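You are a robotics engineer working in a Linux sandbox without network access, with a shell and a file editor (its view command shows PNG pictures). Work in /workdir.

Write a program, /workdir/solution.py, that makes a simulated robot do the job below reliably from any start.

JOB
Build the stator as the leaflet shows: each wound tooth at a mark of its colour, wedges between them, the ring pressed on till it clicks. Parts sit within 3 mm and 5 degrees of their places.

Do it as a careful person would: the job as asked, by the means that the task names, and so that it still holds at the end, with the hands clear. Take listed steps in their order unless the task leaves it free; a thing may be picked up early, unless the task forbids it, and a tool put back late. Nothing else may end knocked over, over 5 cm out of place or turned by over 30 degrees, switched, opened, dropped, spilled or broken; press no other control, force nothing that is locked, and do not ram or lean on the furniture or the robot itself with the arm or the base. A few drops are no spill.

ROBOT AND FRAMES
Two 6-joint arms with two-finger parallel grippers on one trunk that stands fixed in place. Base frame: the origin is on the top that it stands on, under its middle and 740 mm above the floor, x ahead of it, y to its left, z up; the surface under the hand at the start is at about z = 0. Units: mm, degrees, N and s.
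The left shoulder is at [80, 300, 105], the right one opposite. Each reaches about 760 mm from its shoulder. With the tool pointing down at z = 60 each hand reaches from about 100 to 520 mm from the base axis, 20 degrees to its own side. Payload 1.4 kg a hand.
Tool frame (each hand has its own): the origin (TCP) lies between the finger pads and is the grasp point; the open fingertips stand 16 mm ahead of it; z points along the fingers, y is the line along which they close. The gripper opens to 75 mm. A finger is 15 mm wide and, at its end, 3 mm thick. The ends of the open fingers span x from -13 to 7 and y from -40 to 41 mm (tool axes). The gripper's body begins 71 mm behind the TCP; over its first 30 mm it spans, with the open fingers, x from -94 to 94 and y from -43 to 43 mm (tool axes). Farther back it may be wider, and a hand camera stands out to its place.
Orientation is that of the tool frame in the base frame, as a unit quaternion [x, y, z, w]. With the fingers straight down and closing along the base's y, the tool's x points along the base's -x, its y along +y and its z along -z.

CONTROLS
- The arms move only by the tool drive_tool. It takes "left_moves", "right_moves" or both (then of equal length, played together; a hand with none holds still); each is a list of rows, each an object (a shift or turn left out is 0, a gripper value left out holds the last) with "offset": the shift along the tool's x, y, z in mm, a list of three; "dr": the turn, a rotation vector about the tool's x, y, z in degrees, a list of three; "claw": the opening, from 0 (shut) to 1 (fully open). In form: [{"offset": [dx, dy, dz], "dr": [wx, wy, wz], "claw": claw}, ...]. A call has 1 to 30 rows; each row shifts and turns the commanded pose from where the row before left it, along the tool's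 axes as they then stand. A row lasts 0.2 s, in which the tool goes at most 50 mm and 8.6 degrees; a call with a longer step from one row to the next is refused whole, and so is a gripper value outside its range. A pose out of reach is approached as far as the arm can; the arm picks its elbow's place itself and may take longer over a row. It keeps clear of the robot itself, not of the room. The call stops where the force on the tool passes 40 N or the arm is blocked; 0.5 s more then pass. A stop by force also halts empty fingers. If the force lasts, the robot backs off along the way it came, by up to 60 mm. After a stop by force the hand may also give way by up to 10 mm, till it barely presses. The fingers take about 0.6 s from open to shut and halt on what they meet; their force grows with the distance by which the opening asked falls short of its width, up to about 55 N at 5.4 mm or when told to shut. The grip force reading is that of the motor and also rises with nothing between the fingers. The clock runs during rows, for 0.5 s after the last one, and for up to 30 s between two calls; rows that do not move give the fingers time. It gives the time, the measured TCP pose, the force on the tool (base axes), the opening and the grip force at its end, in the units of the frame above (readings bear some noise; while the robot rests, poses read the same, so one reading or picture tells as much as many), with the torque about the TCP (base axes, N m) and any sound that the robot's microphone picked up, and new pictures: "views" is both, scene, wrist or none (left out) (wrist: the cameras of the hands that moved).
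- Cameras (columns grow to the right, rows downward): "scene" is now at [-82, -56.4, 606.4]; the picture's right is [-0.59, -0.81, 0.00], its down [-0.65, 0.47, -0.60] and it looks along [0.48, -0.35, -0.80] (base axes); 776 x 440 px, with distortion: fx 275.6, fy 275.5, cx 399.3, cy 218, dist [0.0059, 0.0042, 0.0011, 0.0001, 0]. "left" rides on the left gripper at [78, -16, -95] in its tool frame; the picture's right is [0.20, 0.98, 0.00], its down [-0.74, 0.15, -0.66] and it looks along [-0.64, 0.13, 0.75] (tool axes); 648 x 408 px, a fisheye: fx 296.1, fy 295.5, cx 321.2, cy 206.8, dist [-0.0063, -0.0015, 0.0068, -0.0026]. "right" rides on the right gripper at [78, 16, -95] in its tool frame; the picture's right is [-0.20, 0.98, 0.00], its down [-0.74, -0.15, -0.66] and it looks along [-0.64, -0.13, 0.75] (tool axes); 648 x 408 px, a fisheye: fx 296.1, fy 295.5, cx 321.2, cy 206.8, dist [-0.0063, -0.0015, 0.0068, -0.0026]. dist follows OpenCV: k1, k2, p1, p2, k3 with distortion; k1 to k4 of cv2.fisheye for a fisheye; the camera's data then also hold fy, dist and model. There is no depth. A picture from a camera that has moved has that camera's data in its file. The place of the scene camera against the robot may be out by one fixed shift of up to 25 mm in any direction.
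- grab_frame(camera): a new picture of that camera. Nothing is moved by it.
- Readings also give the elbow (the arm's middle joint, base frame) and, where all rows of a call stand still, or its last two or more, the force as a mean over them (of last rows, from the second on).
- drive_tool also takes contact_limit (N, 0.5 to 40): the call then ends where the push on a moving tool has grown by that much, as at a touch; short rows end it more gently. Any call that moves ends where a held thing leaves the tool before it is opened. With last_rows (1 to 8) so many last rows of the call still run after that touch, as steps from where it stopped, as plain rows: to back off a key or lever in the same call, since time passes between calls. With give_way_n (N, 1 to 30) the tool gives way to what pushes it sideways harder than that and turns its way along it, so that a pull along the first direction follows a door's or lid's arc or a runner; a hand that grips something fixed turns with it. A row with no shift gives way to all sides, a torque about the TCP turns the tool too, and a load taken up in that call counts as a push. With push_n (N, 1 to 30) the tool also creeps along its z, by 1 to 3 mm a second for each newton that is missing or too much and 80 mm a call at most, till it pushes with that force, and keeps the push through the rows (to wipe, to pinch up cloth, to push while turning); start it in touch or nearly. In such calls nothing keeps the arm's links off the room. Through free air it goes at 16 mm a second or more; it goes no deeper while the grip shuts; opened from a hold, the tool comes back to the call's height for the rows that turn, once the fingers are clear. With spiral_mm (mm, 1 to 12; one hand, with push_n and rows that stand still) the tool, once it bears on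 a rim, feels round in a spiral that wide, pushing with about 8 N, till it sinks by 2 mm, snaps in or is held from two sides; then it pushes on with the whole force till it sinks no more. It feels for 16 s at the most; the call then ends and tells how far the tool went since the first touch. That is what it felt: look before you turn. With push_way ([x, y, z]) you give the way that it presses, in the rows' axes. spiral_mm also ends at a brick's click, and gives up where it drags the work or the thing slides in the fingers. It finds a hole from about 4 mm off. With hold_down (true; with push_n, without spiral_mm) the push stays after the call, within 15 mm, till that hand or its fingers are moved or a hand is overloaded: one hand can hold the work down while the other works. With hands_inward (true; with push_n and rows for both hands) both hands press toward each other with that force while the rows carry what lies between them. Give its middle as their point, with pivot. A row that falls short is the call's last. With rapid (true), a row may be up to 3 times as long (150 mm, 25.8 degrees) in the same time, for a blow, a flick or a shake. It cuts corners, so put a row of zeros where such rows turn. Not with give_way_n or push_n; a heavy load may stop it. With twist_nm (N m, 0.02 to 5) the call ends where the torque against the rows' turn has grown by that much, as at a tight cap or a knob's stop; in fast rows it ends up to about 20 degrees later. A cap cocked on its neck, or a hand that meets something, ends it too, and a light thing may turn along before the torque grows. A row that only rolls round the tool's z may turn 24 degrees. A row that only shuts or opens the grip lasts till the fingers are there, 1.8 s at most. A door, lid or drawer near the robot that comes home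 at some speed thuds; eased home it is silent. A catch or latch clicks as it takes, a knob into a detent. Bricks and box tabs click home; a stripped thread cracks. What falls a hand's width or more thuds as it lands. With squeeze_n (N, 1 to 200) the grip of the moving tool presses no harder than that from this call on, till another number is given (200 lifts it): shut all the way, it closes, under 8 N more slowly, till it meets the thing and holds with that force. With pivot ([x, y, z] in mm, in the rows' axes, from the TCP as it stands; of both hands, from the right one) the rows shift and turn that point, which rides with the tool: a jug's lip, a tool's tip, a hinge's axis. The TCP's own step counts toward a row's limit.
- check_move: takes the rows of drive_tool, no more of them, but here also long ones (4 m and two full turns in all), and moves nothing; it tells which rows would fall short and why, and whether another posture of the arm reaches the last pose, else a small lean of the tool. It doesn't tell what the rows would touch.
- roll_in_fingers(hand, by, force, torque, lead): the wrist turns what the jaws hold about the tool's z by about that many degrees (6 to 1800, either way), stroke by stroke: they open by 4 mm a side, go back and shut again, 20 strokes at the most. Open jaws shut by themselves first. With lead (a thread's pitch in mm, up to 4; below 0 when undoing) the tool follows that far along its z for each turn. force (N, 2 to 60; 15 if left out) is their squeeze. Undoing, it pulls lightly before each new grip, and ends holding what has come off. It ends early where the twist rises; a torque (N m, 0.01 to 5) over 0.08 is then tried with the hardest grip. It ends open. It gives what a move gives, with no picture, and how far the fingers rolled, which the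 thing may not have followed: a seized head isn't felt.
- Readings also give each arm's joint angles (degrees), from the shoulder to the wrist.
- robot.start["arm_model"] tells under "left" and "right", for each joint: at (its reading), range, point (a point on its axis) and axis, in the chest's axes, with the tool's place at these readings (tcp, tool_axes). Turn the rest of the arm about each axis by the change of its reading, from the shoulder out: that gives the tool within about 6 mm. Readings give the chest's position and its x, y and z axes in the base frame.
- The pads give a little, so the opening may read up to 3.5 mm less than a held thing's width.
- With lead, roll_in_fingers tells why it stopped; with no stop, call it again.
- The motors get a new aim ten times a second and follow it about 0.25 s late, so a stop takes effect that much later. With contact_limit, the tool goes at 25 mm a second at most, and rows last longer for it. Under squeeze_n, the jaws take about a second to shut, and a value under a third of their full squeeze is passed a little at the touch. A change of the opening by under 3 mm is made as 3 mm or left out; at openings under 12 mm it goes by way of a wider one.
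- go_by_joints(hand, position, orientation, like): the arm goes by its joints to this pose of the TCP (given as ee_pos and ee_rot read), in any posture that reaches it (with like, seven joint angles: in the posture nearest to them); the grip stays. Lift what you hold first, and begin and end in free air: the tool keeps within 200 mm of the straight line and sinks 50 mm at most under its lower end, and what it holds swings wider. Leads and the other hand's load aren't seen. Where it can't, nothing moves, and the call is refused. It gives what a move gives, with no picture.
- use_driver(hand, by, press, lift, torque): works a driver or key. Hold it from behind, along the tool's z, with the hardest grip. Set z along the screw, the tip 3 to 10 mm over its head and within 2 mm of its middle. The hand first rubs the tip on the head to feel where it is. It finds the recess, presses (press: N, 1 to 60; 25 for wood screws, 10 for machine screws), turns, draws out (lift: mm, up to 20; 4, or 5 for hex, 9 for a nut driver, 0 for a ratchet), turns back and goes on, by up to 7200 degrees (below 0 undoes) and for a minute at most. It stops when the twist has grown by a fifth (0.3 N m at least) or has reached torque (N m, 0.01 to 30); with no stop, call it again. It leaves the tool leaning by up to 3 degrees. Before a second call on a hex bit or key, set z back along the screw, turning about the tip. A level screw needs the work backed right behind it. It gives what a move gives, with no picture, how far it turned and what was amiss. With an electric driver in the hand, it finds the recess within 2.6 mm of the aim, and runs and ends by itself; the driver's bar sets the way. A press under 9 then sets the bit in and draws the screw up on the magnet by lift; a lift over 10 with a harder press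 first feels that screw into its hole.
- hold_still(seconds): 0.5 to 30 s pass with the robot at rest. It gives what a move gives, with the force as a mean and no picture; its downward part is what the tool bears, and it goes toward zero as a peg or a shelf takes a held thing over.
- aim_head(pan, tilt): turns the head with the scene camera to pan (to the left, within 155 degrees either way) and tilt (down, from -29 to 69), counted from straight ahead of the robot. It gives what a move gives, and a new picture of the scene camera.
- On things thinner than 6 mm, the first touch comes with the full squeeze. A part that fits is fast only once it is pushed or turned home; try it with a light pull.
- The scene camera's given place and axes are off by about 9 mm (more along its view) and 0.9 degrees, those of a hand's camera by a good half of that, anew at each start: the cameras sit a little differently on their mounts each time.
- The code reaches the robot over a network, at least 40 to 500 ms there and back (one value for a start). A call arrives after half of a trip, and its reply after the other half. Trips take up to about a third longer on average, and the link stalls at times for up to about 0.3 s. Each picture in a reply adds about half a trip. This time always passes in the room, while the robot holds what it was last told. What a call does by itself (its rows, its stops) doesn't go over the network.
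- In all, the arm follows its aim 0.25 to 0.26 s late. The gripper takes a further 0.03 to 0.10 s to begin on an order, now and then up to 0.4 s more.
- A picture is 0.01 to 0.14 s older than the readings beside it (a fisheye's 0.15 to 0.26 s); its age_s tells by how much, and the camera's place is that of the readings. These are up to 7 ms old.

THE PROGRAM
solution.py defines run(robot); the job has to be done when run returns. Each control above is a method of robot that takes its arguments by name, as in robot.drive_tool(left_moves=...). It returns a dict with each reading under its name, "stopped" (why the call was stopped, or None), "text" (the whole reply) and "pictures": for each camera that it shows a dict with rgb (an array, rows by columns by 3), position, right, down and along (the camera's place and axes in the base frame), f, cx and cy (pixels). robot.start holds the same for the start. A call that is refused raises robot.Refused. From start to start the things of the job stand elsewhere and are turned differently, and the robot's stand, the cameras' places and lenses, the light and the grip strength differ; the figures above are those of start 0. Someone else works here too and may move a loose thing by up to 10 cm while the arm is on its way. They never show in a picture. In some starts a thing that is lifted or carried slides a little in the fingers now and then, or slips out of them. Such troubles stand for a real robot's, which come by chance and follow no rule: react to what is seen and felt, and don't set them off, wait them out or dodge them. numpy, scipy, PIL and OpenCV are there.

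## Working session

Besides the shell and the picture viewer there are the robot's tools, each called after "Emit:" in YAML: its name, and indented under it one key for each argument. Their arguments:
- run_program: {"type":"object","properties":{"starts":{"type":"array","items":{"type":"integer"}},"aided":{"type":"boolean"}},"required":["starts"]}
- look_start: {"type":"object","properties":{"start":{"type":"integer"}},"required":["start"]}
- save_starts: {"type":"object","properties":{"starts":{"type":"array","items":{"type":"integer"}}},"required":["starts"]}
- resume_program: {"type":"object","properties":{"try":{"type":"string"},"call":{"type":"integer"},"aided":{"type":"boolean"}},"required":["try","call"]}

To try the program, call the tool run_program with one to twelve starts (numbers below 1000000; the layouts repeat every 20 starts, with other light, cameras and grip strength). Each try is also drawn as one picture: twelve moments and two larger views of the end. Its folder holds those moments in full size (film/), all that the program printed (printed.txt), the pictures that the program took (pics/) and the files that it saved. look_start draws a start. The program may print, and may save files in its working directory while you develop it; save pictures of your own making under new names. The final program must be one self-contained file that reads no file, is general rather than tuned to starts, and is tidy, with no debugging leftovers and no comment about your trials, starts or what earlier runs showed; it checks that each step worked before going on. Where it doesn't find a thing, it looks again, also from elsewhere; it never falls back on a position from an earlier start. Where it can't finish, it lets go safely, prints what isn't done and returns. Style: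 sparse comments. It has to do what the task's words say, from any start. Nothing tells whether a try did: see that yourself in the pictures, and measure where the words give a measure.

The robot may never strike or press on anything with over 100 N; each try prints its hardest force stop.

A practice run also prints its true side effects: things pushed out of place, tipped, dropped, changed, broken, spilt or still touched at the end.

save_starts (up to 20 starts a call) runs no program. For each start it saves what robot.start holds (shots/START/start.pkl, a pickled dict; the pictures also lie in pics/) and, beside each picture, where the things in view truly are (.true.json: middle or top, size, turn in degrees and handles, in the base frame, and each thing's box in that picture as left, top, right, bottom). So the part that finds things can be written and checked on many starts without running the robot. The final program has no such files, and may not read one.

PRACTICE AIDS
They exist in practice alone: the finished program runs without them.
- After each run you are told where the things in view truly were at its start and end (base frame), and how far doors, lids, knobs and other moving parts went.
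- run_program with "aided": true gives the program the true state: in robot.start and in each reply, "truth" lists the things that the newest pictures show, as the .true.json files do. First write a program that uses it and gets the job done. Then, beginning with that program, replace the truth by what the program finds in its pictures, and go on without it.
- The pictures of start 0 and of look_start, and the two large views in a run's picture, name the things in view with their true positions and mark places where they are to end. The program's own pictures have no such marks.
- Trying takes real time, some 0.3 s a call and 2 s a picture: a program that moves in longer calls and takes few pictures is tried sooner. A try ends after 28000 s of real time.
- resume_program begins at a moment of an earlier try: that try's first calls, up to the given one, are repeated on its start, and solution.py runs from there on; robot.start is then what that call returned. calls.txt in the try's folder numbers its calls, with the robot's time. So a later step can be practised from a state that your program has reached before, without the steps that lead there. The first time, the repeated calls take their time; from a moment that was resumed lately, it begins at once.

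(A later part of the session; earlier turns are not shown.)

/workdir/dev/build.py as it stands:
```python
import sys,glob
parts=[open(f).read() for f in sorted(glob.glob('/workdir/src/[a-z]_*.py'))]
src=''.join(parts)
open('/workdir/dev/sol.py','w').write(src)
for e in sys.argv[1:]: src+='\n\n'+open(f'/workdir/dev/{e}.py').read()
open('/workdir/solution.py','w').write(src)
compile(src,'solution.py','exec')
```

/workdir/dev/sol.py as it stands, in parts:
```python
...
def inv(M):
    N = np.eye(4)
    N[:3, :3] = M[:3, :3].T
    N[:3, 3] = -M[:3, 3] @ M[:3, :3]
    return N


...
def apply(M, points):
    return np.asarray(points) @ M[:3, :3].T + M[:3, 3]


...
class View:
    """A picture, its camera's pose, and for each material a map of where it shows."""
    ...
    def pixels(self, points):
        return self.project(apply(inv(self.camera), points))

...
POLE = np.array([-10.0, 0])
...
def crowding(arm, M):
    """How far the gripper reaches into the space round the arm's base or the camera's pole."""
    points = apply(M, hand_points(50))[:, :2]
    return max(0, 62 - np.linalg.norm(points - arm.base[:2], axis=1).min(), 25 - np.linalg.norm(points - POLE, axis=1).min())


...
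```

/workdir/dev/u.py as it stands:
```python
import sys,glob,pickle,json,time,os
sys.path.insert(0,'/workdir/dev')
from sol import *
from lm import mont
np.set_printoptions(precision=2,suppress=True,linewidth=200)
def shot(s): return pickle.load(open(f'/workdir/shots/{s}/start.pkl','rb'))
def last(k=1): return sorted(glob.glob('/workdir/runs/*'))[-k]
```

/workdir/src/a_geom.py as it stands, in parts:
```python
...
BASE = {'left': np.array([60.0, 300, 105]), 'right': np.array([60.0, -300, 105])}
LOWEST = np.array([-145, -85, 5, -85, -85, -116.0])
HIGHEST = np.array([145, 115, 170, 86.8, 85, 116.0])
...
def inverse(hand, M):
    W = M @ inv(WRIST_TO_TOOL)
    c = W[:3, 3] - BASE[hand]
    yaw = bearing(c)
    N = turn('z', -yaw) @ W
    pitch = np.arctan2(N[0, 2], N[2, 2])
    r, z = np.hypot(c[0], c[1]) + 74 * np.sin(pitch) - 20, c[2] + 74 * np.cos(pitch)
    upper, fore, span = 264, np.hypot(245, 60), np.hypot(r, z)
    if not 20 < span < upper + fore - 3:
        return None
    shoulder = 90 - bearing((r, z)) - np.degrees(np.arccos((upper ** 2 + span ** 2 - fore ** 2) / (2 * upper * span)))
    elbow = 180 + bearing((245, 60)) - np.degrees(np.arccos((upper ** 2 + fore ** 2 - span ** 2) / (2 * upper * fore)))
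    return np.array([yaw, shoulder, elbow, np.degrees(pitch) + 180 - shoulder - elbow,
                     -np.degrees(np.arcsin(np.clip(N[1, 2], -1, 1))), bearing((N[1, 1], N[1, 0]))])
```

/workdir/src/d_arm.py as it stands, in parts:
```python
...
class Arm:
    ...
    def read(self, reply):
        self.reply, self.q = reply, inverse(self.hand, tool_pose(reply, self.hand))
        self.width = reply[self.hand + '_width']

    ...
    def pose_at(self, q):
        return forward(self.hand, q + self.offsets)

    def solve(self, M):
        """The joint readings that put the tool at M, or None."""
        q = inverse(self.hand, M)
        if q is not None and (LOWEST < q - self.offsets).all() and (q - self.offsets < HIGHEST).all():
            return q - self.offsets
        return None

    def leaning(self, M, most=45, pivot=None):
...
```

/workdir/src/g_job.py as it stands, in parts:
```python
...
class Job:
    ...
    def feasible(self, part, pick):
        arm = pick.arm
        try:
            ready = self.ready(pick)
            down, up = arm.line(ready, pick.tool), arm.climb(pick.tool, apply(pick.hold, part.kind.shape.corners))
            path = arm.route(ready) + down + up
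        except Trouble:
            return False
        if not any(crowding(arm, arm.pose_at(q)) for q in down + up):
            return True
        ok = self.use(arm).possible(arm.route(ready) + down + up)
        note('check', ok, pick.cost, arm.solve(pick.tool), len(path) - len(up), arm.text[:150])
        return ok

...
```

```bash
cd /workdir; head -40 runs/016_start16/printed.txt | cut -c1-280; tail -3 runs/016_start16/calls.txt
```

```text
#4 s0 9s survey yel[175.9 281.5] blu[488.5 302.1] blu[396.5 144.9] rin[499.2 -329.9] rack [228.9 -206.2] state [1.2 0.0 0.7 0.3 1.0 0.3 0.6 -0.3 0.1 -2.9 2.0 2.0 363.4 -52.2 61.5]
#4 s0 9s plan yellow tooth [175.9 281.5] left w38 cost 2.0 roll 63 tilt 10 -> seat 160
#6 s1 12s inspect 0.61 [156.9 279.3 -1.3] yaw -29 tilt 1 moved 19
#6 s1 12s plan yellow tooth [158.0 278.4] left w38 cost 9.3 roll 75 tilt 15 -> seat 160
   #8 left hand out of reach, approached as far as the arm can: row 2 (row 2: the arm would meet the robot's body; short by 6.0 mm and 0.0 degrees)
   #9 left hand out of reach, approached as far as the arm can: row 1 (row 1: the arm would meet the robot's body; short by 26.0 mm and 1.0 degrees)
   #10 left hand out of reach, approached as far as the arm can: row 1 (row 1: the arm would meet the robot's body; short by 26.0 mm and 1.0 degrees)
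   #11 left hand out of reach, approached as far as the arm can: row 1 (row 1: the arm would meet the robot's body; short by 25.0 mm and 1.0 degrees)
   #12 left hand out of reach, approached as far as the arm can: row 1 (row 1: the arm would meet the robot's body; short by 24.0 mm and 1.0 degrees)
   #13 left hand out of reach, approached as far as the arm can: row 1 (row 1: the arm would meet the robot's body; short by 25.0 mm and 1.0 degrees)
   #14 left hand out of reach, approached as far as the arm can: row 1 (row 1: the arm would meet the robot's body; short by 25.0 mm and 1.0 degrees)
#15 s1 17s grip w 23.6 off [-2.5 -2.9 -27.1]
the yellow tooth was not gripped
#19 s1 25s plan yellow tooth [178.4 280.2] left w38 cost 2.0 roll 65 tilt 10 -> seat 160
#21 s2 29s inspect 0.62 [158.8 278.6 -1.6] yaw -28 tilt 1 moved 19
#22 s2 29s check False 7.92 [-12.5 -32.9 144.3 70.6 10.9 74.0] 8 left hand would fall short: row 6, 7, 8, 9 (row 6: the arm would meet the robot's body; short by 6.0 mm and 0.0 degrees; another posture of the arm re
#22 s2 29s plan yellow tooth [159.7 277.8] left w38 cost 9.3 roll 77 tilt 15 -> seat 160
   #25 left hand out of reach, approached as far as the arm can: row 4 (row 4: the arm would meet the robot's body; short by 14.0 mm and 0.0 degrees)
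   #26 left hand out of reach, approached as far as the arm can: row 1 (row 1: the arm would meet the robot's body; short by 19.0 mm and 1.0 degrees)
   #27 left hand out of reach, approached as far as the arm can: row 1 (row 1: the arm would meet the robot's body; short by 19.0 mm and 1.0 degrees)
   #28 left hand out of reach, approached as far as the arm can: row 1 (row 1: the arm would meet the robot's body; short by 19.0 mm and 1.0 degrees)
   #29 left hand out of reach, approached as far as the arm can: row 1 (row 1: the arm would meet the robot's body; short by 18.0 mm and 1.0 degrees)
   #30 left hand out of reach, approached as far as the arm can: row 1 (row 1: the arm would meet the robot's body; short by 18.0 mm and 1.0 degrees)
   #31 left hand out of reach, approached as far as the arm can: row 1 (row 1: the arm would meet the robot's body; short by 19.0 mm and 1.0 degrees)
#32 s2 34s grip w 38.1 off [-2.2 -3.6 -17.4]
#35 s3 40s sight 0.60 0.93 dhold [2.3 1.5 -0.8 -0.6 -2.9 0.1] dH [-4.1 -0.5 1.7]
#40 s4 45s sight 0.63 0.95 dhold [0.2 -0.5 -2.6 -1.3 -0.5 0.4] dH [-3.1 -0.7 2.8]
#42 s4 47s down depth 16.3 of 17.4 nose [0.1 0.8] rot [0.4 -0.1 -0.1] F [2.5 -4.9 -1.3]
#45 s6 49s confirm 0.94 0.94 0.93 0.55 0.38 at [-0.3 0.6 -0.2 -0.3 -0.1 -2.4] TRUE z 42.0 dyaw -4 tilt 0
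#45 s6 49s plan blue tooth [488.4 301.7] left w38 cost 0.0 roll 69 tilt 0 -> seat 80
#47 s7 52s inspect 0.45 [470.6 314.2 -5.5] yaw -12 tilt 1 moved 21
#47 s7 52s plan blue tooth [471.8 313.8] left w38 cost 0.0 roll 70 tilt 1 -> seat 80
#49 s8 53s inspect 0.49 [471.0 316.0 -3.9] yaw -13 tilt 1 moved 2
#49 s8 53s plan blue tooth [471.9 315.3] left w38 cost 0.0 roll 70 tilt 1 -> seat 80
#52 s8 55s grip w 38.1 off [0.0 -0.1 0.2]
#55 s9 63s sight 0.74 0.86 dhold [-0.0 -1.1 -1.3 -0.2 0.2 0.5] dH [-2.1 1.7 0.7]
#58 s10 66s sight 0.69 0.83 dhold [-0.2 0.2 -0.2 0.0 0.1 0.2] dH [-0.7 1.4 -0.5]
#60 s10 68s down depth 18.4 of 18.0 nose [-0.8 1.2] rot [0.2 0.4 0.2] F [3.1 -3.0 -2.0]
#63 s12 70s confirm 0.85 0.72 0.71 0.34 0.26 at [-0.5 0.3 -0.7 -0.4 0.2 -0.6] TRUE z 42.0 dyaw -2 tilt 0
#63 s12 70s plan blue tooth [396.6 144.7] left w38 cost 2.0 roll -53 tilt 10 -> seat -40
214 298.8 s drive_tool
215 300.6 s drive_tool
216 302.2 s drive_tool
```

```bash
cd /workdir; export OMP_NUM_THREADS=1; python - <<'E'
p='src/a_geom.py';s=open(p).read()
s=s.replace('''    upper, fore, span = 264, np.hypot(245, 60), np.hypot(r, z)
    if not 20 < span < upper + fore - 3:
        return None
''','''    upper, fore = 264, np.hypot(245, 60)
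    span = np.clip(np.hypot(r, z), 20, upper + fore - 0.01)
''')
s=s.replace("[-145, -85, 5, -85","[-145, -85, 32, -85")
open(p,'w').write(s)
p='src/d_arm.py';s=open(p).read()
s=s.replace('''        q = inverse(self.hand, M)
        if q is not None and (LOWEST < q - self.offsets).all() and (q - self.offsets < HIGHEST).all():
            return q - self.offsets
        return None
''','''        q = inverse(self.hand, M) - self.offsets
        return q if (LOWEST < q).all() and (q < HIGHEST).all() else None
''')
open(p,'w').write(s)
p='src/g_job.py';s=open(p).read()
s=s.replace("        if not any(crowding(arm, arm.pose_at(q)) for q in down + up):","        if min(np.linalg.norm(pick.tool[:2, 3] - spot[:2]) for spot in (POLE, *BASE.values())) > 230:")
open(p,'w').write(s)
E
echo /workdir/runs/016_start16/state_63.pkl > dev/RES; python dev/build.py dbg res
```

```text
(no output)
```

Emit:
resume_program:
  try: "016_start16"
  call: 209
  aided: true

```text
start 16: the program ran to its end; ended at 772 s after 299 calls; force stops 0; side effects: wedge9 is still touched; picture: runs/017_start16/film.png
truly, at the start (base frame, mm): red wound tooth middle [284.0, 59.0, 34.0], turned 25.0 degrees; yellow wound tooth middle [160.0, 271.0, 34.0], turned -31.0 degrees; blue wound tooth middle [494.0, 158.0, 34.0], turned 5.0 degrees; red wound tooth middle [155.0, 114.0, 34.0], turned 37.0 degrees; yellow wound tooth middle [294.0, 274.0, 34.0], turned -7.0 degrees; blue wound tooth middle [476.0, 298.0, 34.0], turned -14.0 degrees; red wound tooth middle [265.0, 177.0, 34.0], turned -175.0 degrees; yellow wound tooth middle [462.0, 225.0, 34.0], turned -15.0 degrees; blue wound tooth middle [385.0, 138.0, 34.0], turned 12.0 degrees; cream spacer wedge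 middle [160.0, -189.0, 45.0], turned -61.0 degrees; cream spacer wedge middle [186.0, -234.0, 45.0], turned -61.0 degrees; cream spacer wedge middle [211.0, -280.0, 45.0], turned -61.0 degrees; cream spacer wedge middle [195.0, -169.0, 45.0], turned -61.0 degrees; cream spacer wedge middle [221.0, -215.0, 45.0], turned -61.0 degrees; cream spacer wedge middle [246.0, -260.0, 45.0], turned -61.0 degrees; cream spacer wedge middle [230.0, -150.0, 45.0], turned -61.0 degrees
truly, at the end (base frame, mm): red wound tooth middle [384.0, -110.0, 42.0], turned -60.0 degrees; yellow wound tooth middle [310.0, -98.0, 42.0], turned -140.0 degrees; blue wound tooth middle [344.0, -118.0, 42.0], turned -100.0 degrees; red wound tooth middle [385.0, -9.0, 42.0], turned 60.0 degrees; yellow wound tooth middle [344.0, -2.0, 42.0], turned 100.0 degrees; blue wound tooth middle [310.0, -22.0, 42.0], turned 143.0 degrees; red wound tooth middle [296.0, -60.0, 42.0], turned -179.0 degrees; yellow wound tooth middle [410.0, -79.0, 42.0], turned -23.0 degrees; blue wound tooth middle [410.0, -41.0, 42.0], turned 22.0 degrees; cream spacer wedge middle [302.0, -40.0, 47.0], turned 160.0 degrees; cream spacer wedge middle [398.0, -96.0, 47.0], turned -40.0 degrees; cream spacer wedge middle [364.0, -115.0, 47.0], turned -81.0 degrees; cream spacer wedge middle [364.0, -6.0, 47.0], turned 81.0 degrees; cream spacer wedge middle [301.0, -79.0, 47.0], turned -159.0 degrees; cream spacer wedge middle [325.0, -111.0, 47.0], turned -120.0 degrees; cream spacer wedge middle [325.0, -8.0, 47.0], turned 120.0 degrees
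sight 0.88 0.80 dhold [-0.1 0.2 0.1 0.0 0.1 -1.3] dH [3.6 -1.5 0.3]
#236 s80 337s down depth 2.8 of 49.5 nose [-2.3 -1.7] rot [-3.8 2.9 0.1] F [-1.5 1.6 16.6]
   #237 the left tool went since the first touch: [-0.1, -0.3, 0.3]
#237 s80 351s spiral depth 1.3 of 49.5 nose [-0.8 -4.1] rot [-5.2 2.8 -0.3] F [-1.6 1.5 8.8]
#246 s82 358s sight 0.85 0.84 dhold [0.0 -0.1 -0.2 0.4 0.2 0.1] dH [3.8 -2.0 0.1]
#247 s82 360s down depth 2.1 of 49.7 nose [-1.8 0.9] rot [-3.8 2.5 -0.6] F [-2.5 1.0 16.3]
   #248 the left tool went since the first touch: [3.7, -1.3, -51.0] | stopped in row 3 (left hand): it sank and bears again, or is held from two sides; the commanded pose is now the measured one
#248 s82 367s spiral depth 51.4 of 49.7 nose [-2.1 -1.4] rot [-3.0 1.7 -0.7] F [-0.5 0.0 1.8]
#251 s84 369s confirm 0.75 0.82 0.47 0.43 0.40 at [-1.8 -0.2 0.5 0.4 -1.5 1.6] TRUE z 47.0 dyaw -1 tilt 0
#251 s84 369s plan wedge [290.7 -239.4] right w25 cost 2.0 roll 12 tilt 9 -> seat -60
#254 s86 373s rack 0.94 [234.1 -209.0 -0.8 -0.2 0.0 -59.5] wedge 0.83/50 0.74/55
#254 s86 373s plan wedge [293.9 -234.4] right w8 cost 5.0 roll 97 tilt 10 -> seat -60
#256 s88 375s rack 0.83 [229.3 -207.0 -0.3 -0.4 0.4 -59.2] wedge 0.63/46 0.46/37
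#256 s88 375s plan wedge [293.7 -230.9] right w8 cost 5.0 roll 101 tilt 10 -> seat -60
#259 s88 376s grip w 8.4 off [0.1 0.7 -0.4]
#262 s90 381s sight 0.69 0.88 dhold [-1.1 -0.7 -0.3 2.6 2.5 -0.7] dH [1.4 -2.1 0.7]
#265 s92 383s sight 0.66 0.76 dhold [-1.3 0.3 -0.8 0.7 2.5 -0.3] dH [0.8 -1.9 0.7]
#269 s92 387s down depth 0.8 of 51.0 nose [-0.7 -0.2] rot [2.5 -4.0 0.2] F [-0.6 0.1 16.9]
   #270 the right tool went since the first touch: [0.6, -0.5, -0.2]
#270 s92 399s spiral depth 0.5 of 51.0 nose [0.2 0.0] rot [3.2 -4.5 -0.5] F [-0.1 1.0 8.8]
#279 s94 404s sight 0.65 0.76 dhold [-2.0 0.1 -2.4 0.3 2.4 -0.7] dH [0.1 -2.3 0.9]
#283 s94 408s down depth 3.7 of 53.1 nose [1.0 2.5] rot [2.7 -3.9 0.3] F [-0.3 -0.6 18.8]
   #284 the right tool went since the first touch: [-0.3, -0.4, -0.3]
#284 s94 421s spiral depth 3.1 of 53.1 nose [2.3 2.9] rot [3.6 -5.4 -0.3] F [-2.4 -2.9 8.7]
#291 s96 425s sight 0.72 0.76 dhold [-0.8 -0.0 1.8 0.3 2.3 0.2] dH [0.2 -3.8 1.1]
#297 s96 430s down depth 1.7 of 50.9 nose [0.8 -0.5] rot [2.6 -3.8 0.2] F [-3.7 -0.2 15.2]
   #298 the right tool went since the first touch: [0.9, -0.3, -0.2]
#298 s96 442s spiral depth 1.3 of 50.9 nose [1.7 1.2] rot [3.5 -4.9 -0.3] F [-1.7 -0.8 7.3]
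the wedge does not go in
Not done the wedge does not go in
```

```bash
cd /workdir; grep -v "plan\|rack 0" runs/017_start16/printed.txt | cut -c1-170 | head -120 | tail -105
```

```text
#4 s0 58s survey blu[396.8 144.8] blu[504.3 161.7] rin[499.5 -329.9] rack [229.2 -206.3] state [1.3 -0.0 0.8 0.2 1.0 0.2 0.6 -0.3 0.1 -2.9 2.0 2.0 363.5 -52.4 61.4]
#6 s1 62s inspect 0.52 [386.1 144.7 -3.7] yaw 13 tilt 0 moved 10
#9 s1 65s grip w 38.1 off [-1.0 -0.1 0.4]
#12 s2 69s sight 0.86 0.99 dhold [0.2 -0.2 0.0 -0.1 0.3 -0.5] dH [-0.7 -1.2 0.0]
#23 s3 78s sight 0.81 0.99 dhold [-0.1 -0.1 0.1 -0.2 0.0 -0.1] dH [0.2 -1.3 -0.3]
#30 s3 84s down depth 15.4 of 15.3 nose [-1.7 -2.7] rot [-1.3 -0.6 -0.1] F [1.9 -1.3 -0.9]
#33 s5 86s confirm 0.97 0.85 0.84 0.30 0.26 at [-0.3 -0.5 -0.1 0.1 0.3 1.1] TRUE z 42.0 dyaw -0 tilt 0
#35 s6 90s inspect 0.51 [494.4 175.2 -3.4] yaw 6 tilt 1 moved 9
#38 s6 93s grip w 38.1 off [-1.3 -0.3 2.2]
#41 s7 99s sight 0.92 0.95 dhold [-0.4 -1.4 0.7 -0.0 0.8 -0.3] dH [-0.8 -1.1 1.2]
#54 s8 111s sight 0.86 0.85 dhold [-0.1 0.3 0.0 0.2 0.1 0.1] dH [0.5 -1.2 0.4]
#55 s8 113s down depth 16.9 of 14.5 nose [0.1 1.7] rot [3.6 -3.6 -0.1] F [-5.2 5.1 -4.0]
#58 s10 115s confirm 0.88 0.38 0.48 0.87 0.87 at [0.9 1.0 22.3 1.4 -4.5 0.2] TRUE z 65.0 dyaw -1 tilt 5
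#65 s12 122s grip w 23.6 off [-0.9 0.0 2.1]
#68 s14 129s sight 0.88 0.70 dhold [-0.4 2.4 1.7 0.9 0.1 -0.4] dH [0.3 0.8 0.1]
#71 s16 132s sight 0.93 0.78 dhold [-0.3 0.6 -1.1 -0.3 0.1 -0.0] dH [0.0 1.7 -0.8]
#72 s16 136s down depth 3.8 of 51.3 nose [-1.5 0.3] rot [-1.1 4.3 -0.3] F [-4.1 -0.1 22.3]
   #73 the left tool went since the first touch: [-0.7, -0.4, -0.1]
#73 s16 153s spiral depth 2.5 of 51.3 nose [0.0 -0.4] rot [-2.3 4.2 -0.2] F [-1.1 0.7 7.9]
#78 s18 158s sight 0.86 0.77 dhold [0.1 -0.3 0.6 0.2 0.1 0.3] dH [-2.2 2.2 -0.0]
#80 s18 163s down depth 51.2 of 50.7 nose [0.3 1.0] rot [-0.0 -0.1 0.2] F [0.1 0.1 0.1]
#83 s20 165s confirm 0.68 0.84 0.19 0.17 0.15 at [0.3 -0.1 -2.1 0.1 0.5 0.0] TRUE z 47.0 dyaw -1 tilt 0
#85 s20 168s check True 0.00 [15.3 -4.8 120.3 67.8 -2.2 12.2] 4 every row is in reach
#88 s22 171s check True 0.00 [14.8 -4.1 120.8 66.9 -1.8 12.2] 3 every row is in reach
#91 s22 173s grip w 23.9 off [1.7 0.0 0.3]
#94 s24 178s sight 0.97 0.87 dhold [-0.5 2.4 1.7 1.0 0.4 0.4] dH [-1.3 0.6 -1.0]
#96 s26 180s sight 0.97 0.89 dhold [-0.2 -0.4 0.8 0.2 0.1 0.4] dH [-2.1 -0.9 -1.7]
#100 s26 187s down depth 48.3 of 49.3 nose [0.7 -0.6] rot [-0.2 0.0 -0.1] F [-0.9 -0.9 0.5]
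#103 s28 189s confirm 0.92 0.84 0.85 0.21 0.19 at [0.2 -0.8 2.9 0.9 -0.1 -0.8] TRUE z 47.0 dyaw -2 tilt 0
#104 s28 189s check True 0.00 [27.3 -6.2 122.7 67.0 -1.8 0.6] 3 every row is in reach
#107 s30 192s check True 0.00 [27.7 -6.2 122.5 66.8 -2.4 0.4] 3 every row is in reach
#110 s30 193s grip w 23.2 off [-0.0 0.7 1.4]
#113 s32 198s sight 0.91 0.93 dhold [0.3 1.5 1.1 0.4 0.2 -0.0] dH [-1.6 1.8 -1.0]
#116 s34 201s sight 0.92 0.95 dhold [-0.1 -0.2 0.2 -0.0 0.1 0.2] dH [-2.6 0.3 -1.4]
#118 s34 205s down depth 50.0 of 50.6 nose [-1.2 1.1] rot [0.3 0.1 -0.1] F [0.9 1.1 0.6]
#121 s36 207s confirm 0.93 1.00 0.98 0.27 0.28 at [-0.0 -0.5 0.2 0.5 -0.6 1.4] TRUE z 47.0 dyaw 0 tilt 0
#122 s36 208s check True 1.04 [12.3 -13.7 128.8 67.9 -2.1 15.2] 4 every row is in reach
#125 s38 210s check True 0.39 [12.5 -13.2 128.3 68.5 -2.1 14.5] 5 every row is in reach
#128 s38 212s grip w 23.6 off [0.9 0.2 0.6]
#131 s40 217s sight 0.97 0.86 dhold [0.5 1.9 2.9 1.9 -1.0 0.5] dH [0.0 -0.7 0.1]
#134 s42 220s sight 0.94 0.85 dhold [-0.0 -0.1 0.1 -0.0 0.1 -0.3] dH [-0.8 -1.0 -0.2]
#136 s42 223s down depth -0.4 of 48.7 nose [1.4 -2.1] rot [4.5 1.4 -0.1] F [-1.7 -1.3 24.0]
   #137 right hand out of reach, approached as far as the arm can: row 3 (row 3: joint 4 at its end (1 is at the shoulder); short by 0.0 mm and 0.0 degrees) | the right t
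#137 s42 236s spiral depth -1.1 of 48.7 nose [2.7 -3.9] rot [3.3 0.6 -0.3] F [-2.7 -2.0 9.6]
#146 s44 243s sight 0.95 0.85 dhold [-0.2 -0.0 0.2 0.1 0.2 -0.1] dH [0.4 -1.7 0.0]
#147 s44 246s down depth 0.0 of 48.5 nose [-0.8 1.6] rot [5.0 1.6 0.3] F [-2.1 -2.8 22.3]
   #148 right hand out of reach, approached as far as the arm can: row 3 (row 3: joint 4 at its end (1 is at the shoulder); short by 0.0 mm and 0.0 degrees) | the right t
#148 s44 254s spiral depth 50.9 of 48.5 nose [0.0 -2.1] rot [-0.8 3.1 0.3] F [-0.8 -0.2 2.1]
#151 s46 257s confirm 0.85 0.92 0.55 0.44 0.41 at [-1.6 -0.2 -0.5 0.1 -1.2 -1.2] TRUE z 47.0 dyaw -3 tilt 0
#152 s46 257s check True 3.00 [58.1 -20.3 133.0 70.8 -1.7 59.8] 4 every row is in reach
#155 s48 260s check True 3.00 [58.5 -21.0 133.5 70.3 -2.0 58.9] 5 every row is in reach
#160 s48 262s grip w 8.1 off [-1.5 -1.4 0.9]
#163 s50 267s sight 0.92 0.87 dhold [0.3 0.6 6.1 0.4 2.4 -4.2] dH [0.3 -1.2 1.1]
#166 s52 270s sight 0.95 0.93 dhold [-0.4 0.3 -0.9 0.4 1.5 -0.6] dH [0.4 -0.7 0.5]
#169 s52 273s down depth 44.1 of 46.2 nose [-0.6 -0.8] rot [-0.3 0.0 -0.4] F [-1.5 0.3 0.9]
#172 s54 275s confirm 0.93 0.74 0.75 0.72 0.46 at [0.4 -0.4 1.6 -0.3 0.7 -1.8] TRUE z 47.0 dyaw -2 tilt 0
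#173 s54 276s check True 3.00 [42.0 -25.4 136.2 72.1 -1.9 75.8] 4 every row is in reach
#176 s56 278s check True 3.00 [12.8 -23.5 135.1 71.4 -2.0 -74.6] 5 every row is in reach
#179 s58 282s check True 3.00 [41.1 -25.1 136.1 72.8 -2.0 77.2] 5 every row is in reach
#182 s60 285s check True 3.00 [41.7 -25.0 135.9 72.5 -1.8 75.6] 5 every row is in reach
#185 s60 286s grip w 8.1 off [-0.6 0.3 1.9]
#188 s62 290s sight 0.81 0.89 dhold [-2.2 0.5 2.6 -0.2 -0.2 -0.0] dH [0.3 -0.5 0.0]
#192 s64 293s sight 0.86 0.83 dhold [2.3 -0.7 5.9 0.8 4.1 -2.0] dH [-0.0 1.3 0.2]
#196 s64 298s down depth 43.5 of 43.0 nose [-0.0 -0.4] rot [0.1 0.1 -0.4] F [0.1 -0.1 1.2]
#199 s66 300s confirm 0.89 0.81 0.80 0.50 0.46 at [-0.2 -0.1 0.2 0.3 -0.2 0.4] TRUE z 47.0 dyaw -2 tilt 0
#204 s68 306s grip w 9.0 off [-0.3 -0.6 1.1]
#207 s70 310s sight 0.92 0.75 dhold [1.2 0.1 1.8 0.0 0.3 0.1] dH [5.1 -1.1 1.5]
#209 s72 312s sight 0.94 0.73 dhold [-0.1 -0.0 0.5 -0.1 -0.0 0.3] dH [3.6 -0.9 1.8]
#214 s72 317s down depth 50.4 of 48.6 nose [-1.2 0.0] rot [-0.2 0.1 0.2] F [-5.1 -3.8 -1.3]
#217 s74 319s confirm 0.72 0.84 0.60 0.51 0.44 at [-0.4 -0.1 -2.7 -0.7 -0.3 0.4] TRUE z 47.0 dyaw -82 tilt 0
#219 s74 321s check True 4.00 [-71.4 54.5 34.8 85.6 -21.3 -79.5] 4 every row is in reach
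#222 s76 323s check True 4.00 [-71.8 53.7 35.0 85.7 -21.1 -79.0] 4 every row is in reach
#227 s76 326s grip w 23.6 off [0.4 -0.5 -0.0]
#230 s78 331s sight 0.84 0.83 dhold [0.3 -1.2 0.5 -0.5 -0.3 0.3] dH [4.5 -2.1 0.4]
#233 s80 333s sight 0.88 0.80 dhold [-0.1 0.2 0.1 0.0 0.1 -1.3] dH [3.6 -1.5 0.3]
#236 s80 337s down depth 2.8 of 49.5 nose [-2.3 -1.7] rot [-3.8 2.9 0.1] F [-1.5 1.6 16.6]
   #237 the left tool went since the first touch: [-0.1, -0.3, 0.3]
#237 s80 351s spiral depth 1.3 of 49.5 nose [-0.8 -4.1] rot [-5.2 2.8 -0.3] F [-1.6 1.5 8.8]
#246 s82 358s sight 0.85 0.84 dhold [0.0 -0.1 -0.2 0.4 0.2 0.1] dH [3.8 -2.0 0.1]
#247 s82 360s down depth 2.1 of 49.7 nose [-1.8 0.9] rot [-3.8 2.5 -0.6] F [-2.5 1.0 16.3]
   #248 the left tool went since the first touch: [3.7, -1.3, -51.0] | stopped in row 3 (left hand): it sank and bears again, or is held from two sides; the commanded pos
#248 s82 367s spiral depth 51.4 of 49.7 nose [-2.1 -1.4] rot [-3.0 1.7 -0.7] F [-0.5 0.0 1.8]
#251 s84 369s confirm 0.75 0.82 0.47 0.43 0.40 at [-1.8 -0.2 0.5 0.4 -1.5 1.6] TRUE z 47.0 dyaw -1 tilt 0
#259 s88 376s grip w 8.4 off [0.1 0.7 -0.4]
#262 s90 381s sight 0.69 0.88 dhold [-1.1 -0.7 -0.3 2.6 2.5 -0.7] dH [1.4 -2.1 0.7]
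#265 s92 383s sight 0.66 0.76 dhold [-1.3 0.3 -0.8 0.7 2.5 -0.3] dH [0.8 -1.9 0.7]
#269 s92 387s down depth 0.8 of 51.0 nose [-0.7 -0.2] rot [2.5 -4.0 0.2] F [-0.6 0.1 16.9]
   #270 the right tool went since the first touch: [0.6, -0.5, -0.2]
#270 s92 399s spiral depth 0.5 of 51.0 nose [0.2 0.0] rot [3.2 -4.5 -0.5] F [-0.1 1.0 8.8]
#279 s94 404s sight 0.65 0.76 dhold [-2.0 0.1 -2.4 0.3 2.4 -0.7] dH [0.1 -2.3 0.9]
#283 s94 408s down depth 3.7 of 53.1 nose [1.0 2.5] rot [2.7 -3.9 0.3] F [-0.3 -0.6 18.8]
   #284 the right tool went since the first touch: [-0.3, -0.4, -0.3]
#284 s94 421s spiral depth 3.1 of 53.1 nose [2.3 2.9] rot [3.6 -5.4 -0.3] F [-2.4 -2.9 8.7]
#291 s96 425s sight 0.72 0.76 dhold [-0.8 -0.0 1.8 0.3 2.3 0.2] dH [0.2 -3.8 1.1]
#297 s96 430s down depth 1.7 of 50.9 nose [0.8 -0.5] rot [2.6 -3.8 0.2] F [-3.7 -0.2 15.2]
   #298 the right tool went since the first touch: [0.9, -0.3, -0.2]
#298 s96 442s spiral depth 1.3 of 50.9 nose [1.7 1.2] rot [3.5 -4.9 -0.3] F [-1.7 -0.8 7.3]
the wedge does not go in
Not done the wedge does not go in
```

View /workdir/runs/017_start16/film.png

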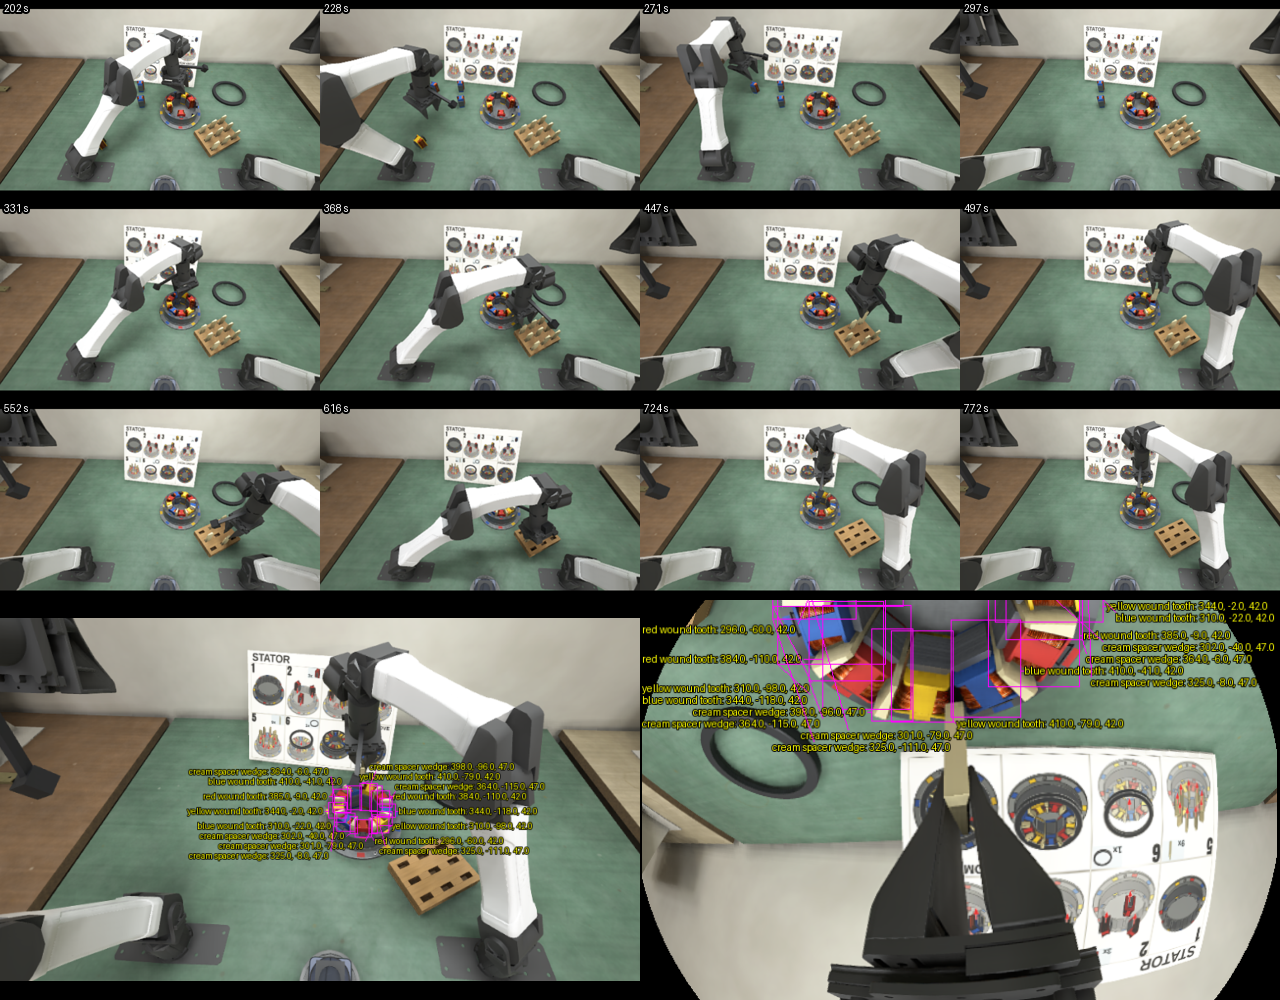

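```bash
cd /workdir; export OMP_NUM_THREADS=1; ls runs/017_start16/*.jpg | sed 's/.*\///' | tr '\n' ' '; cat dev/lm.py | head -30; cat > dev/t.py <<'E'
from u import *
R='/workdir/runs/017_start16/'
def crop(name,P,half=70,sc=4):
    d=pickle.load(open(R+name,'rb'));v=View(d['lens'],d['camera']);c=v.pixels(apply(d['housing'],P)).astype(int)
    im=np.pad(d['lens']['rgb'],((half,half),(half,half),(0,0)))[c[1]:c[1]+2*half,c[0]:c[0]+2*half]
    return cv2.resize(im,None,fx=sc,fy=sc,interpolation=cv2.INTER_CUBIC)
N=sorted(os.path.basename(f) for f in glob.glob(R+'v*_sight.pkl'))
print(N)
out=[]
for n in [N[0],N[1],N[4],N[8],N[-4],N[-1]]:
    d=pickle.load(open(R+n,'rb'));P=(inv(d['housing'])@d['held'])[:3,3];P[2]=80
    out.append(crop(n,P,55))
cv2.imwrite('/workdir/dev/a.png',np.vstack([np.hstack(out[:3]),np.hstack(out[3:])])[:,:,::-1])
E
python dev/t.py
```

```text
s001_inspect.jpg s002_sight.jpg s003_sight.jpg s004_confirm.jpg s006_inspect.jpg s007_sight.jpg s008_sight.jpg s009_confirm.jpg s011_rack.jpg s013_sight.jpg s015_sight.jpg s017_sight.jpg s019_confirm.jpg s021_rack.jpg s023_sight.jpg s025_sight.jpg s027_confirm.jpg s029_rack.jpg s031_sight.jpg s033_sight.jpg s035_confirm.jpg s037_rack.jpg s039_sight.jpg s041_sight.jpg s043_sight.jpg s045_confirm.jpg s047_rack.jpg s049_sight.jpg s051_sight.jpg s053_confirm.jpg s055_rack.jpg s057_rack.jpg s059_rack.jpg s061_sight.jpg s063_sight.jpg s065_confirm.jpg s067_rack.jpg s069_sight.jpg s071_sight.jpg s073_confirm.jpg s075_rack.jpg s077_sight.jpg s079_sight.jpg s081_sight.jpg s083_confirm.jpg s085_rack.jpg s087_rack.jpg s089_sight.jpg s091_sight.jpg s093_sight.jpg s095_sight.jpg import sys; sys.path.insert(0,'/workdir/dev')
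from base import *
def getpics(run):
    log=pickle.load(open(run+'/log.pkl','rb'));out=[]
    for r in log:
        for c,p in (r.get('pictures') or {}).items():
            out.append(dict(p,cam=c,read={k:v for k,v in r.items() if k!='pictures'}))
    return out
def mont(ims,cols,out,sc=1,labels=None):
    o=[]
    for i,im in enumerate(ims):
        im=np.ascontiguousarray(im[:,:,::-1]) if im.ndim==3 else cv2.cvtColor(im,cv2.COLOR_GRAY2BGR)
        if sc!=1: im=cv2.resize(im,None,fx=sc,fy=sc,interpolation=cv2.INTER_CUBIC if sc>1 else cv2.INTER_AREA)
        cv2.putText(im,str(labels[i] if labels is not None else i),(3,14),0,.5,(255,0,255),1);o.append(im)
    H=max(i.shape[0] for i in o);W=max(i.shape[1] for i in o)
    o=[cv2.copyMakeBorder(i,0,H-i.shape[0],0,W-i.shape[1],0) for i in o]
    while len(o)%cols: o.append(np.zeros_like(o[0]))
    cv2.imwrite(out,np.vstack([np.hstack(o[i:i+cols]) for i in range(0,len(o),cols)]))
['v014_sight.pkl', 'v016_sight.pkl', 'v018_sight.pkl', 'v024_sight.pkl', 'v026_sight.pkl', 'v032_sight.pkl', 'v034_sight.pkl', 'v040_sight.pkl', 'v042_sight.pkl', 'v044_sight.pkl', 'v050_sight.pkl', 'v052_sight.pkl', 'v062_sight.pkl', 'v064_sight.pkl', 'v070_sight.pkl', 'v072_sight.pkl', 'v078_sight.pkl', 'v080_sight.pkl', 'v082_sight.pkl', 'v090_sight.pkl', 'v092_sight.pkl', 'v094_sight.pkl', 'v096_sight.pkl']
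```

View /workdir/dev/a.png

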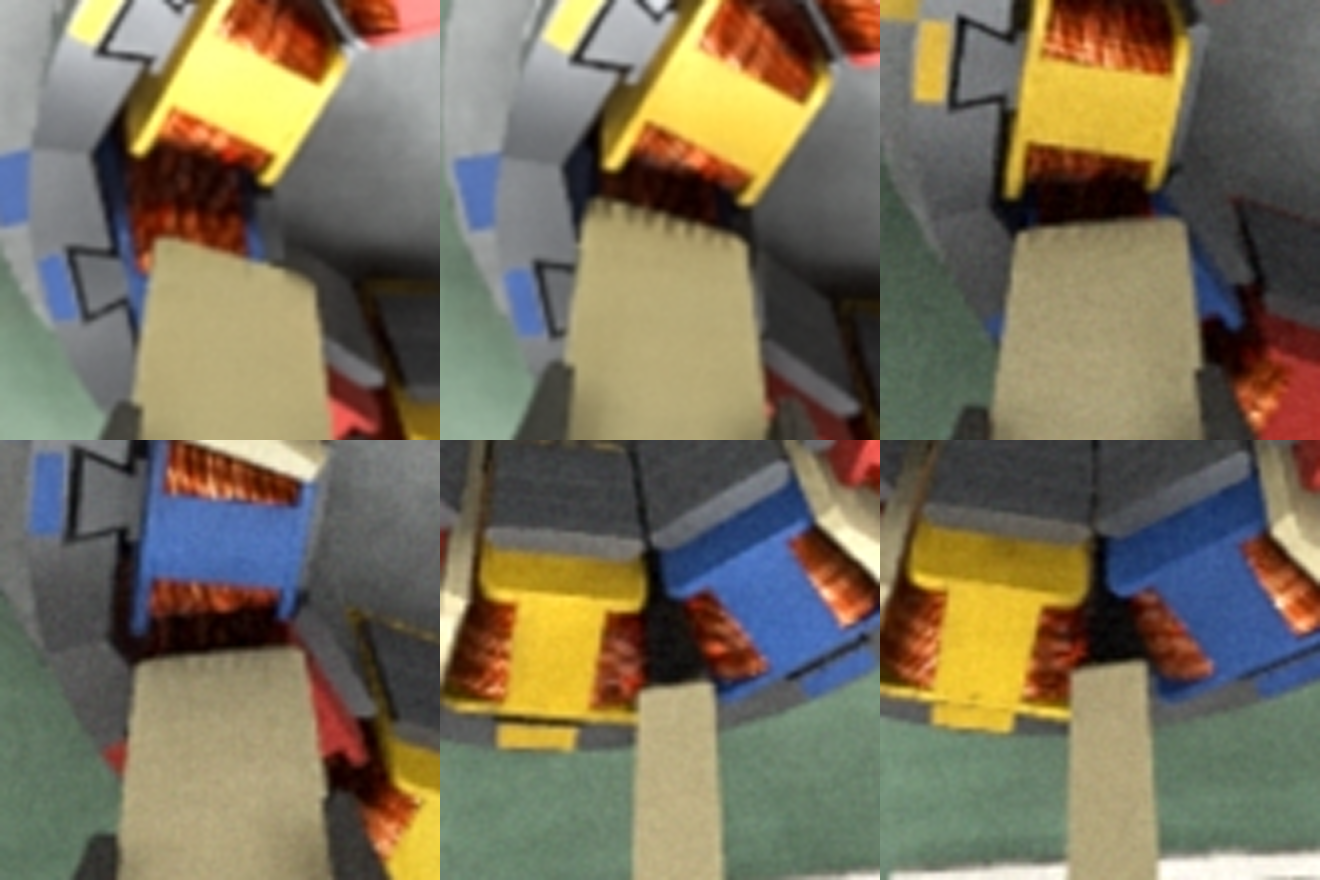

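```bash
cd /workdir; export OMP_NUM_THREADS=1
cat dev/t_leaf.py; cat > dev/t.py <<'E'
from u import *
R='/workdir/runs/017_start16/'
d=pickle.load(open(R+'v096_sight.pkl','rb'));cv2.imwrite('/workdir/dev/a.png',cv2.resize(d['lens']['rgb'][:,:,::-1],None,fx=1.5,fy=1.5));print(d['camera'])
E
python dev/t.py
```

```text
from u import *
from scipy.optimize import least_squares
for s,px in ((0,[(166,242),(537,122),(359,461),(629,318)]),(5,[(78,342),(448,102),(392,514),(599,298)])):
    p=shot(s)['pictures']['scene'];v=View(p,camera_pose(p));H=find_housing(v).pose
    v.camera=shift(z=-H[2,3])@v.camera
    def res(x):
        M=shift(x[0],x[1],2)@turn('z',x[2])@turn('y',x[3]);P=[[0,x[4],x[5]],[0,-x[4],x[5]],[0,x[4],0],[0,-x[4],0]]
        return (v.pixels(apply(M,P))-(np.array(px)+.5)/1.8+.5).ravel()
    r=least_squares(res,[500,0,0,20,200,300]);print(r.x,r.fun)
[[  0.16   0.52   0.84 315.61]
 [  0.99  -0.08  -0.13 -33.27]
 [ -0.     0.85  -0.52 221.69]
 [  0.     0.     0.     1.  ]]
```

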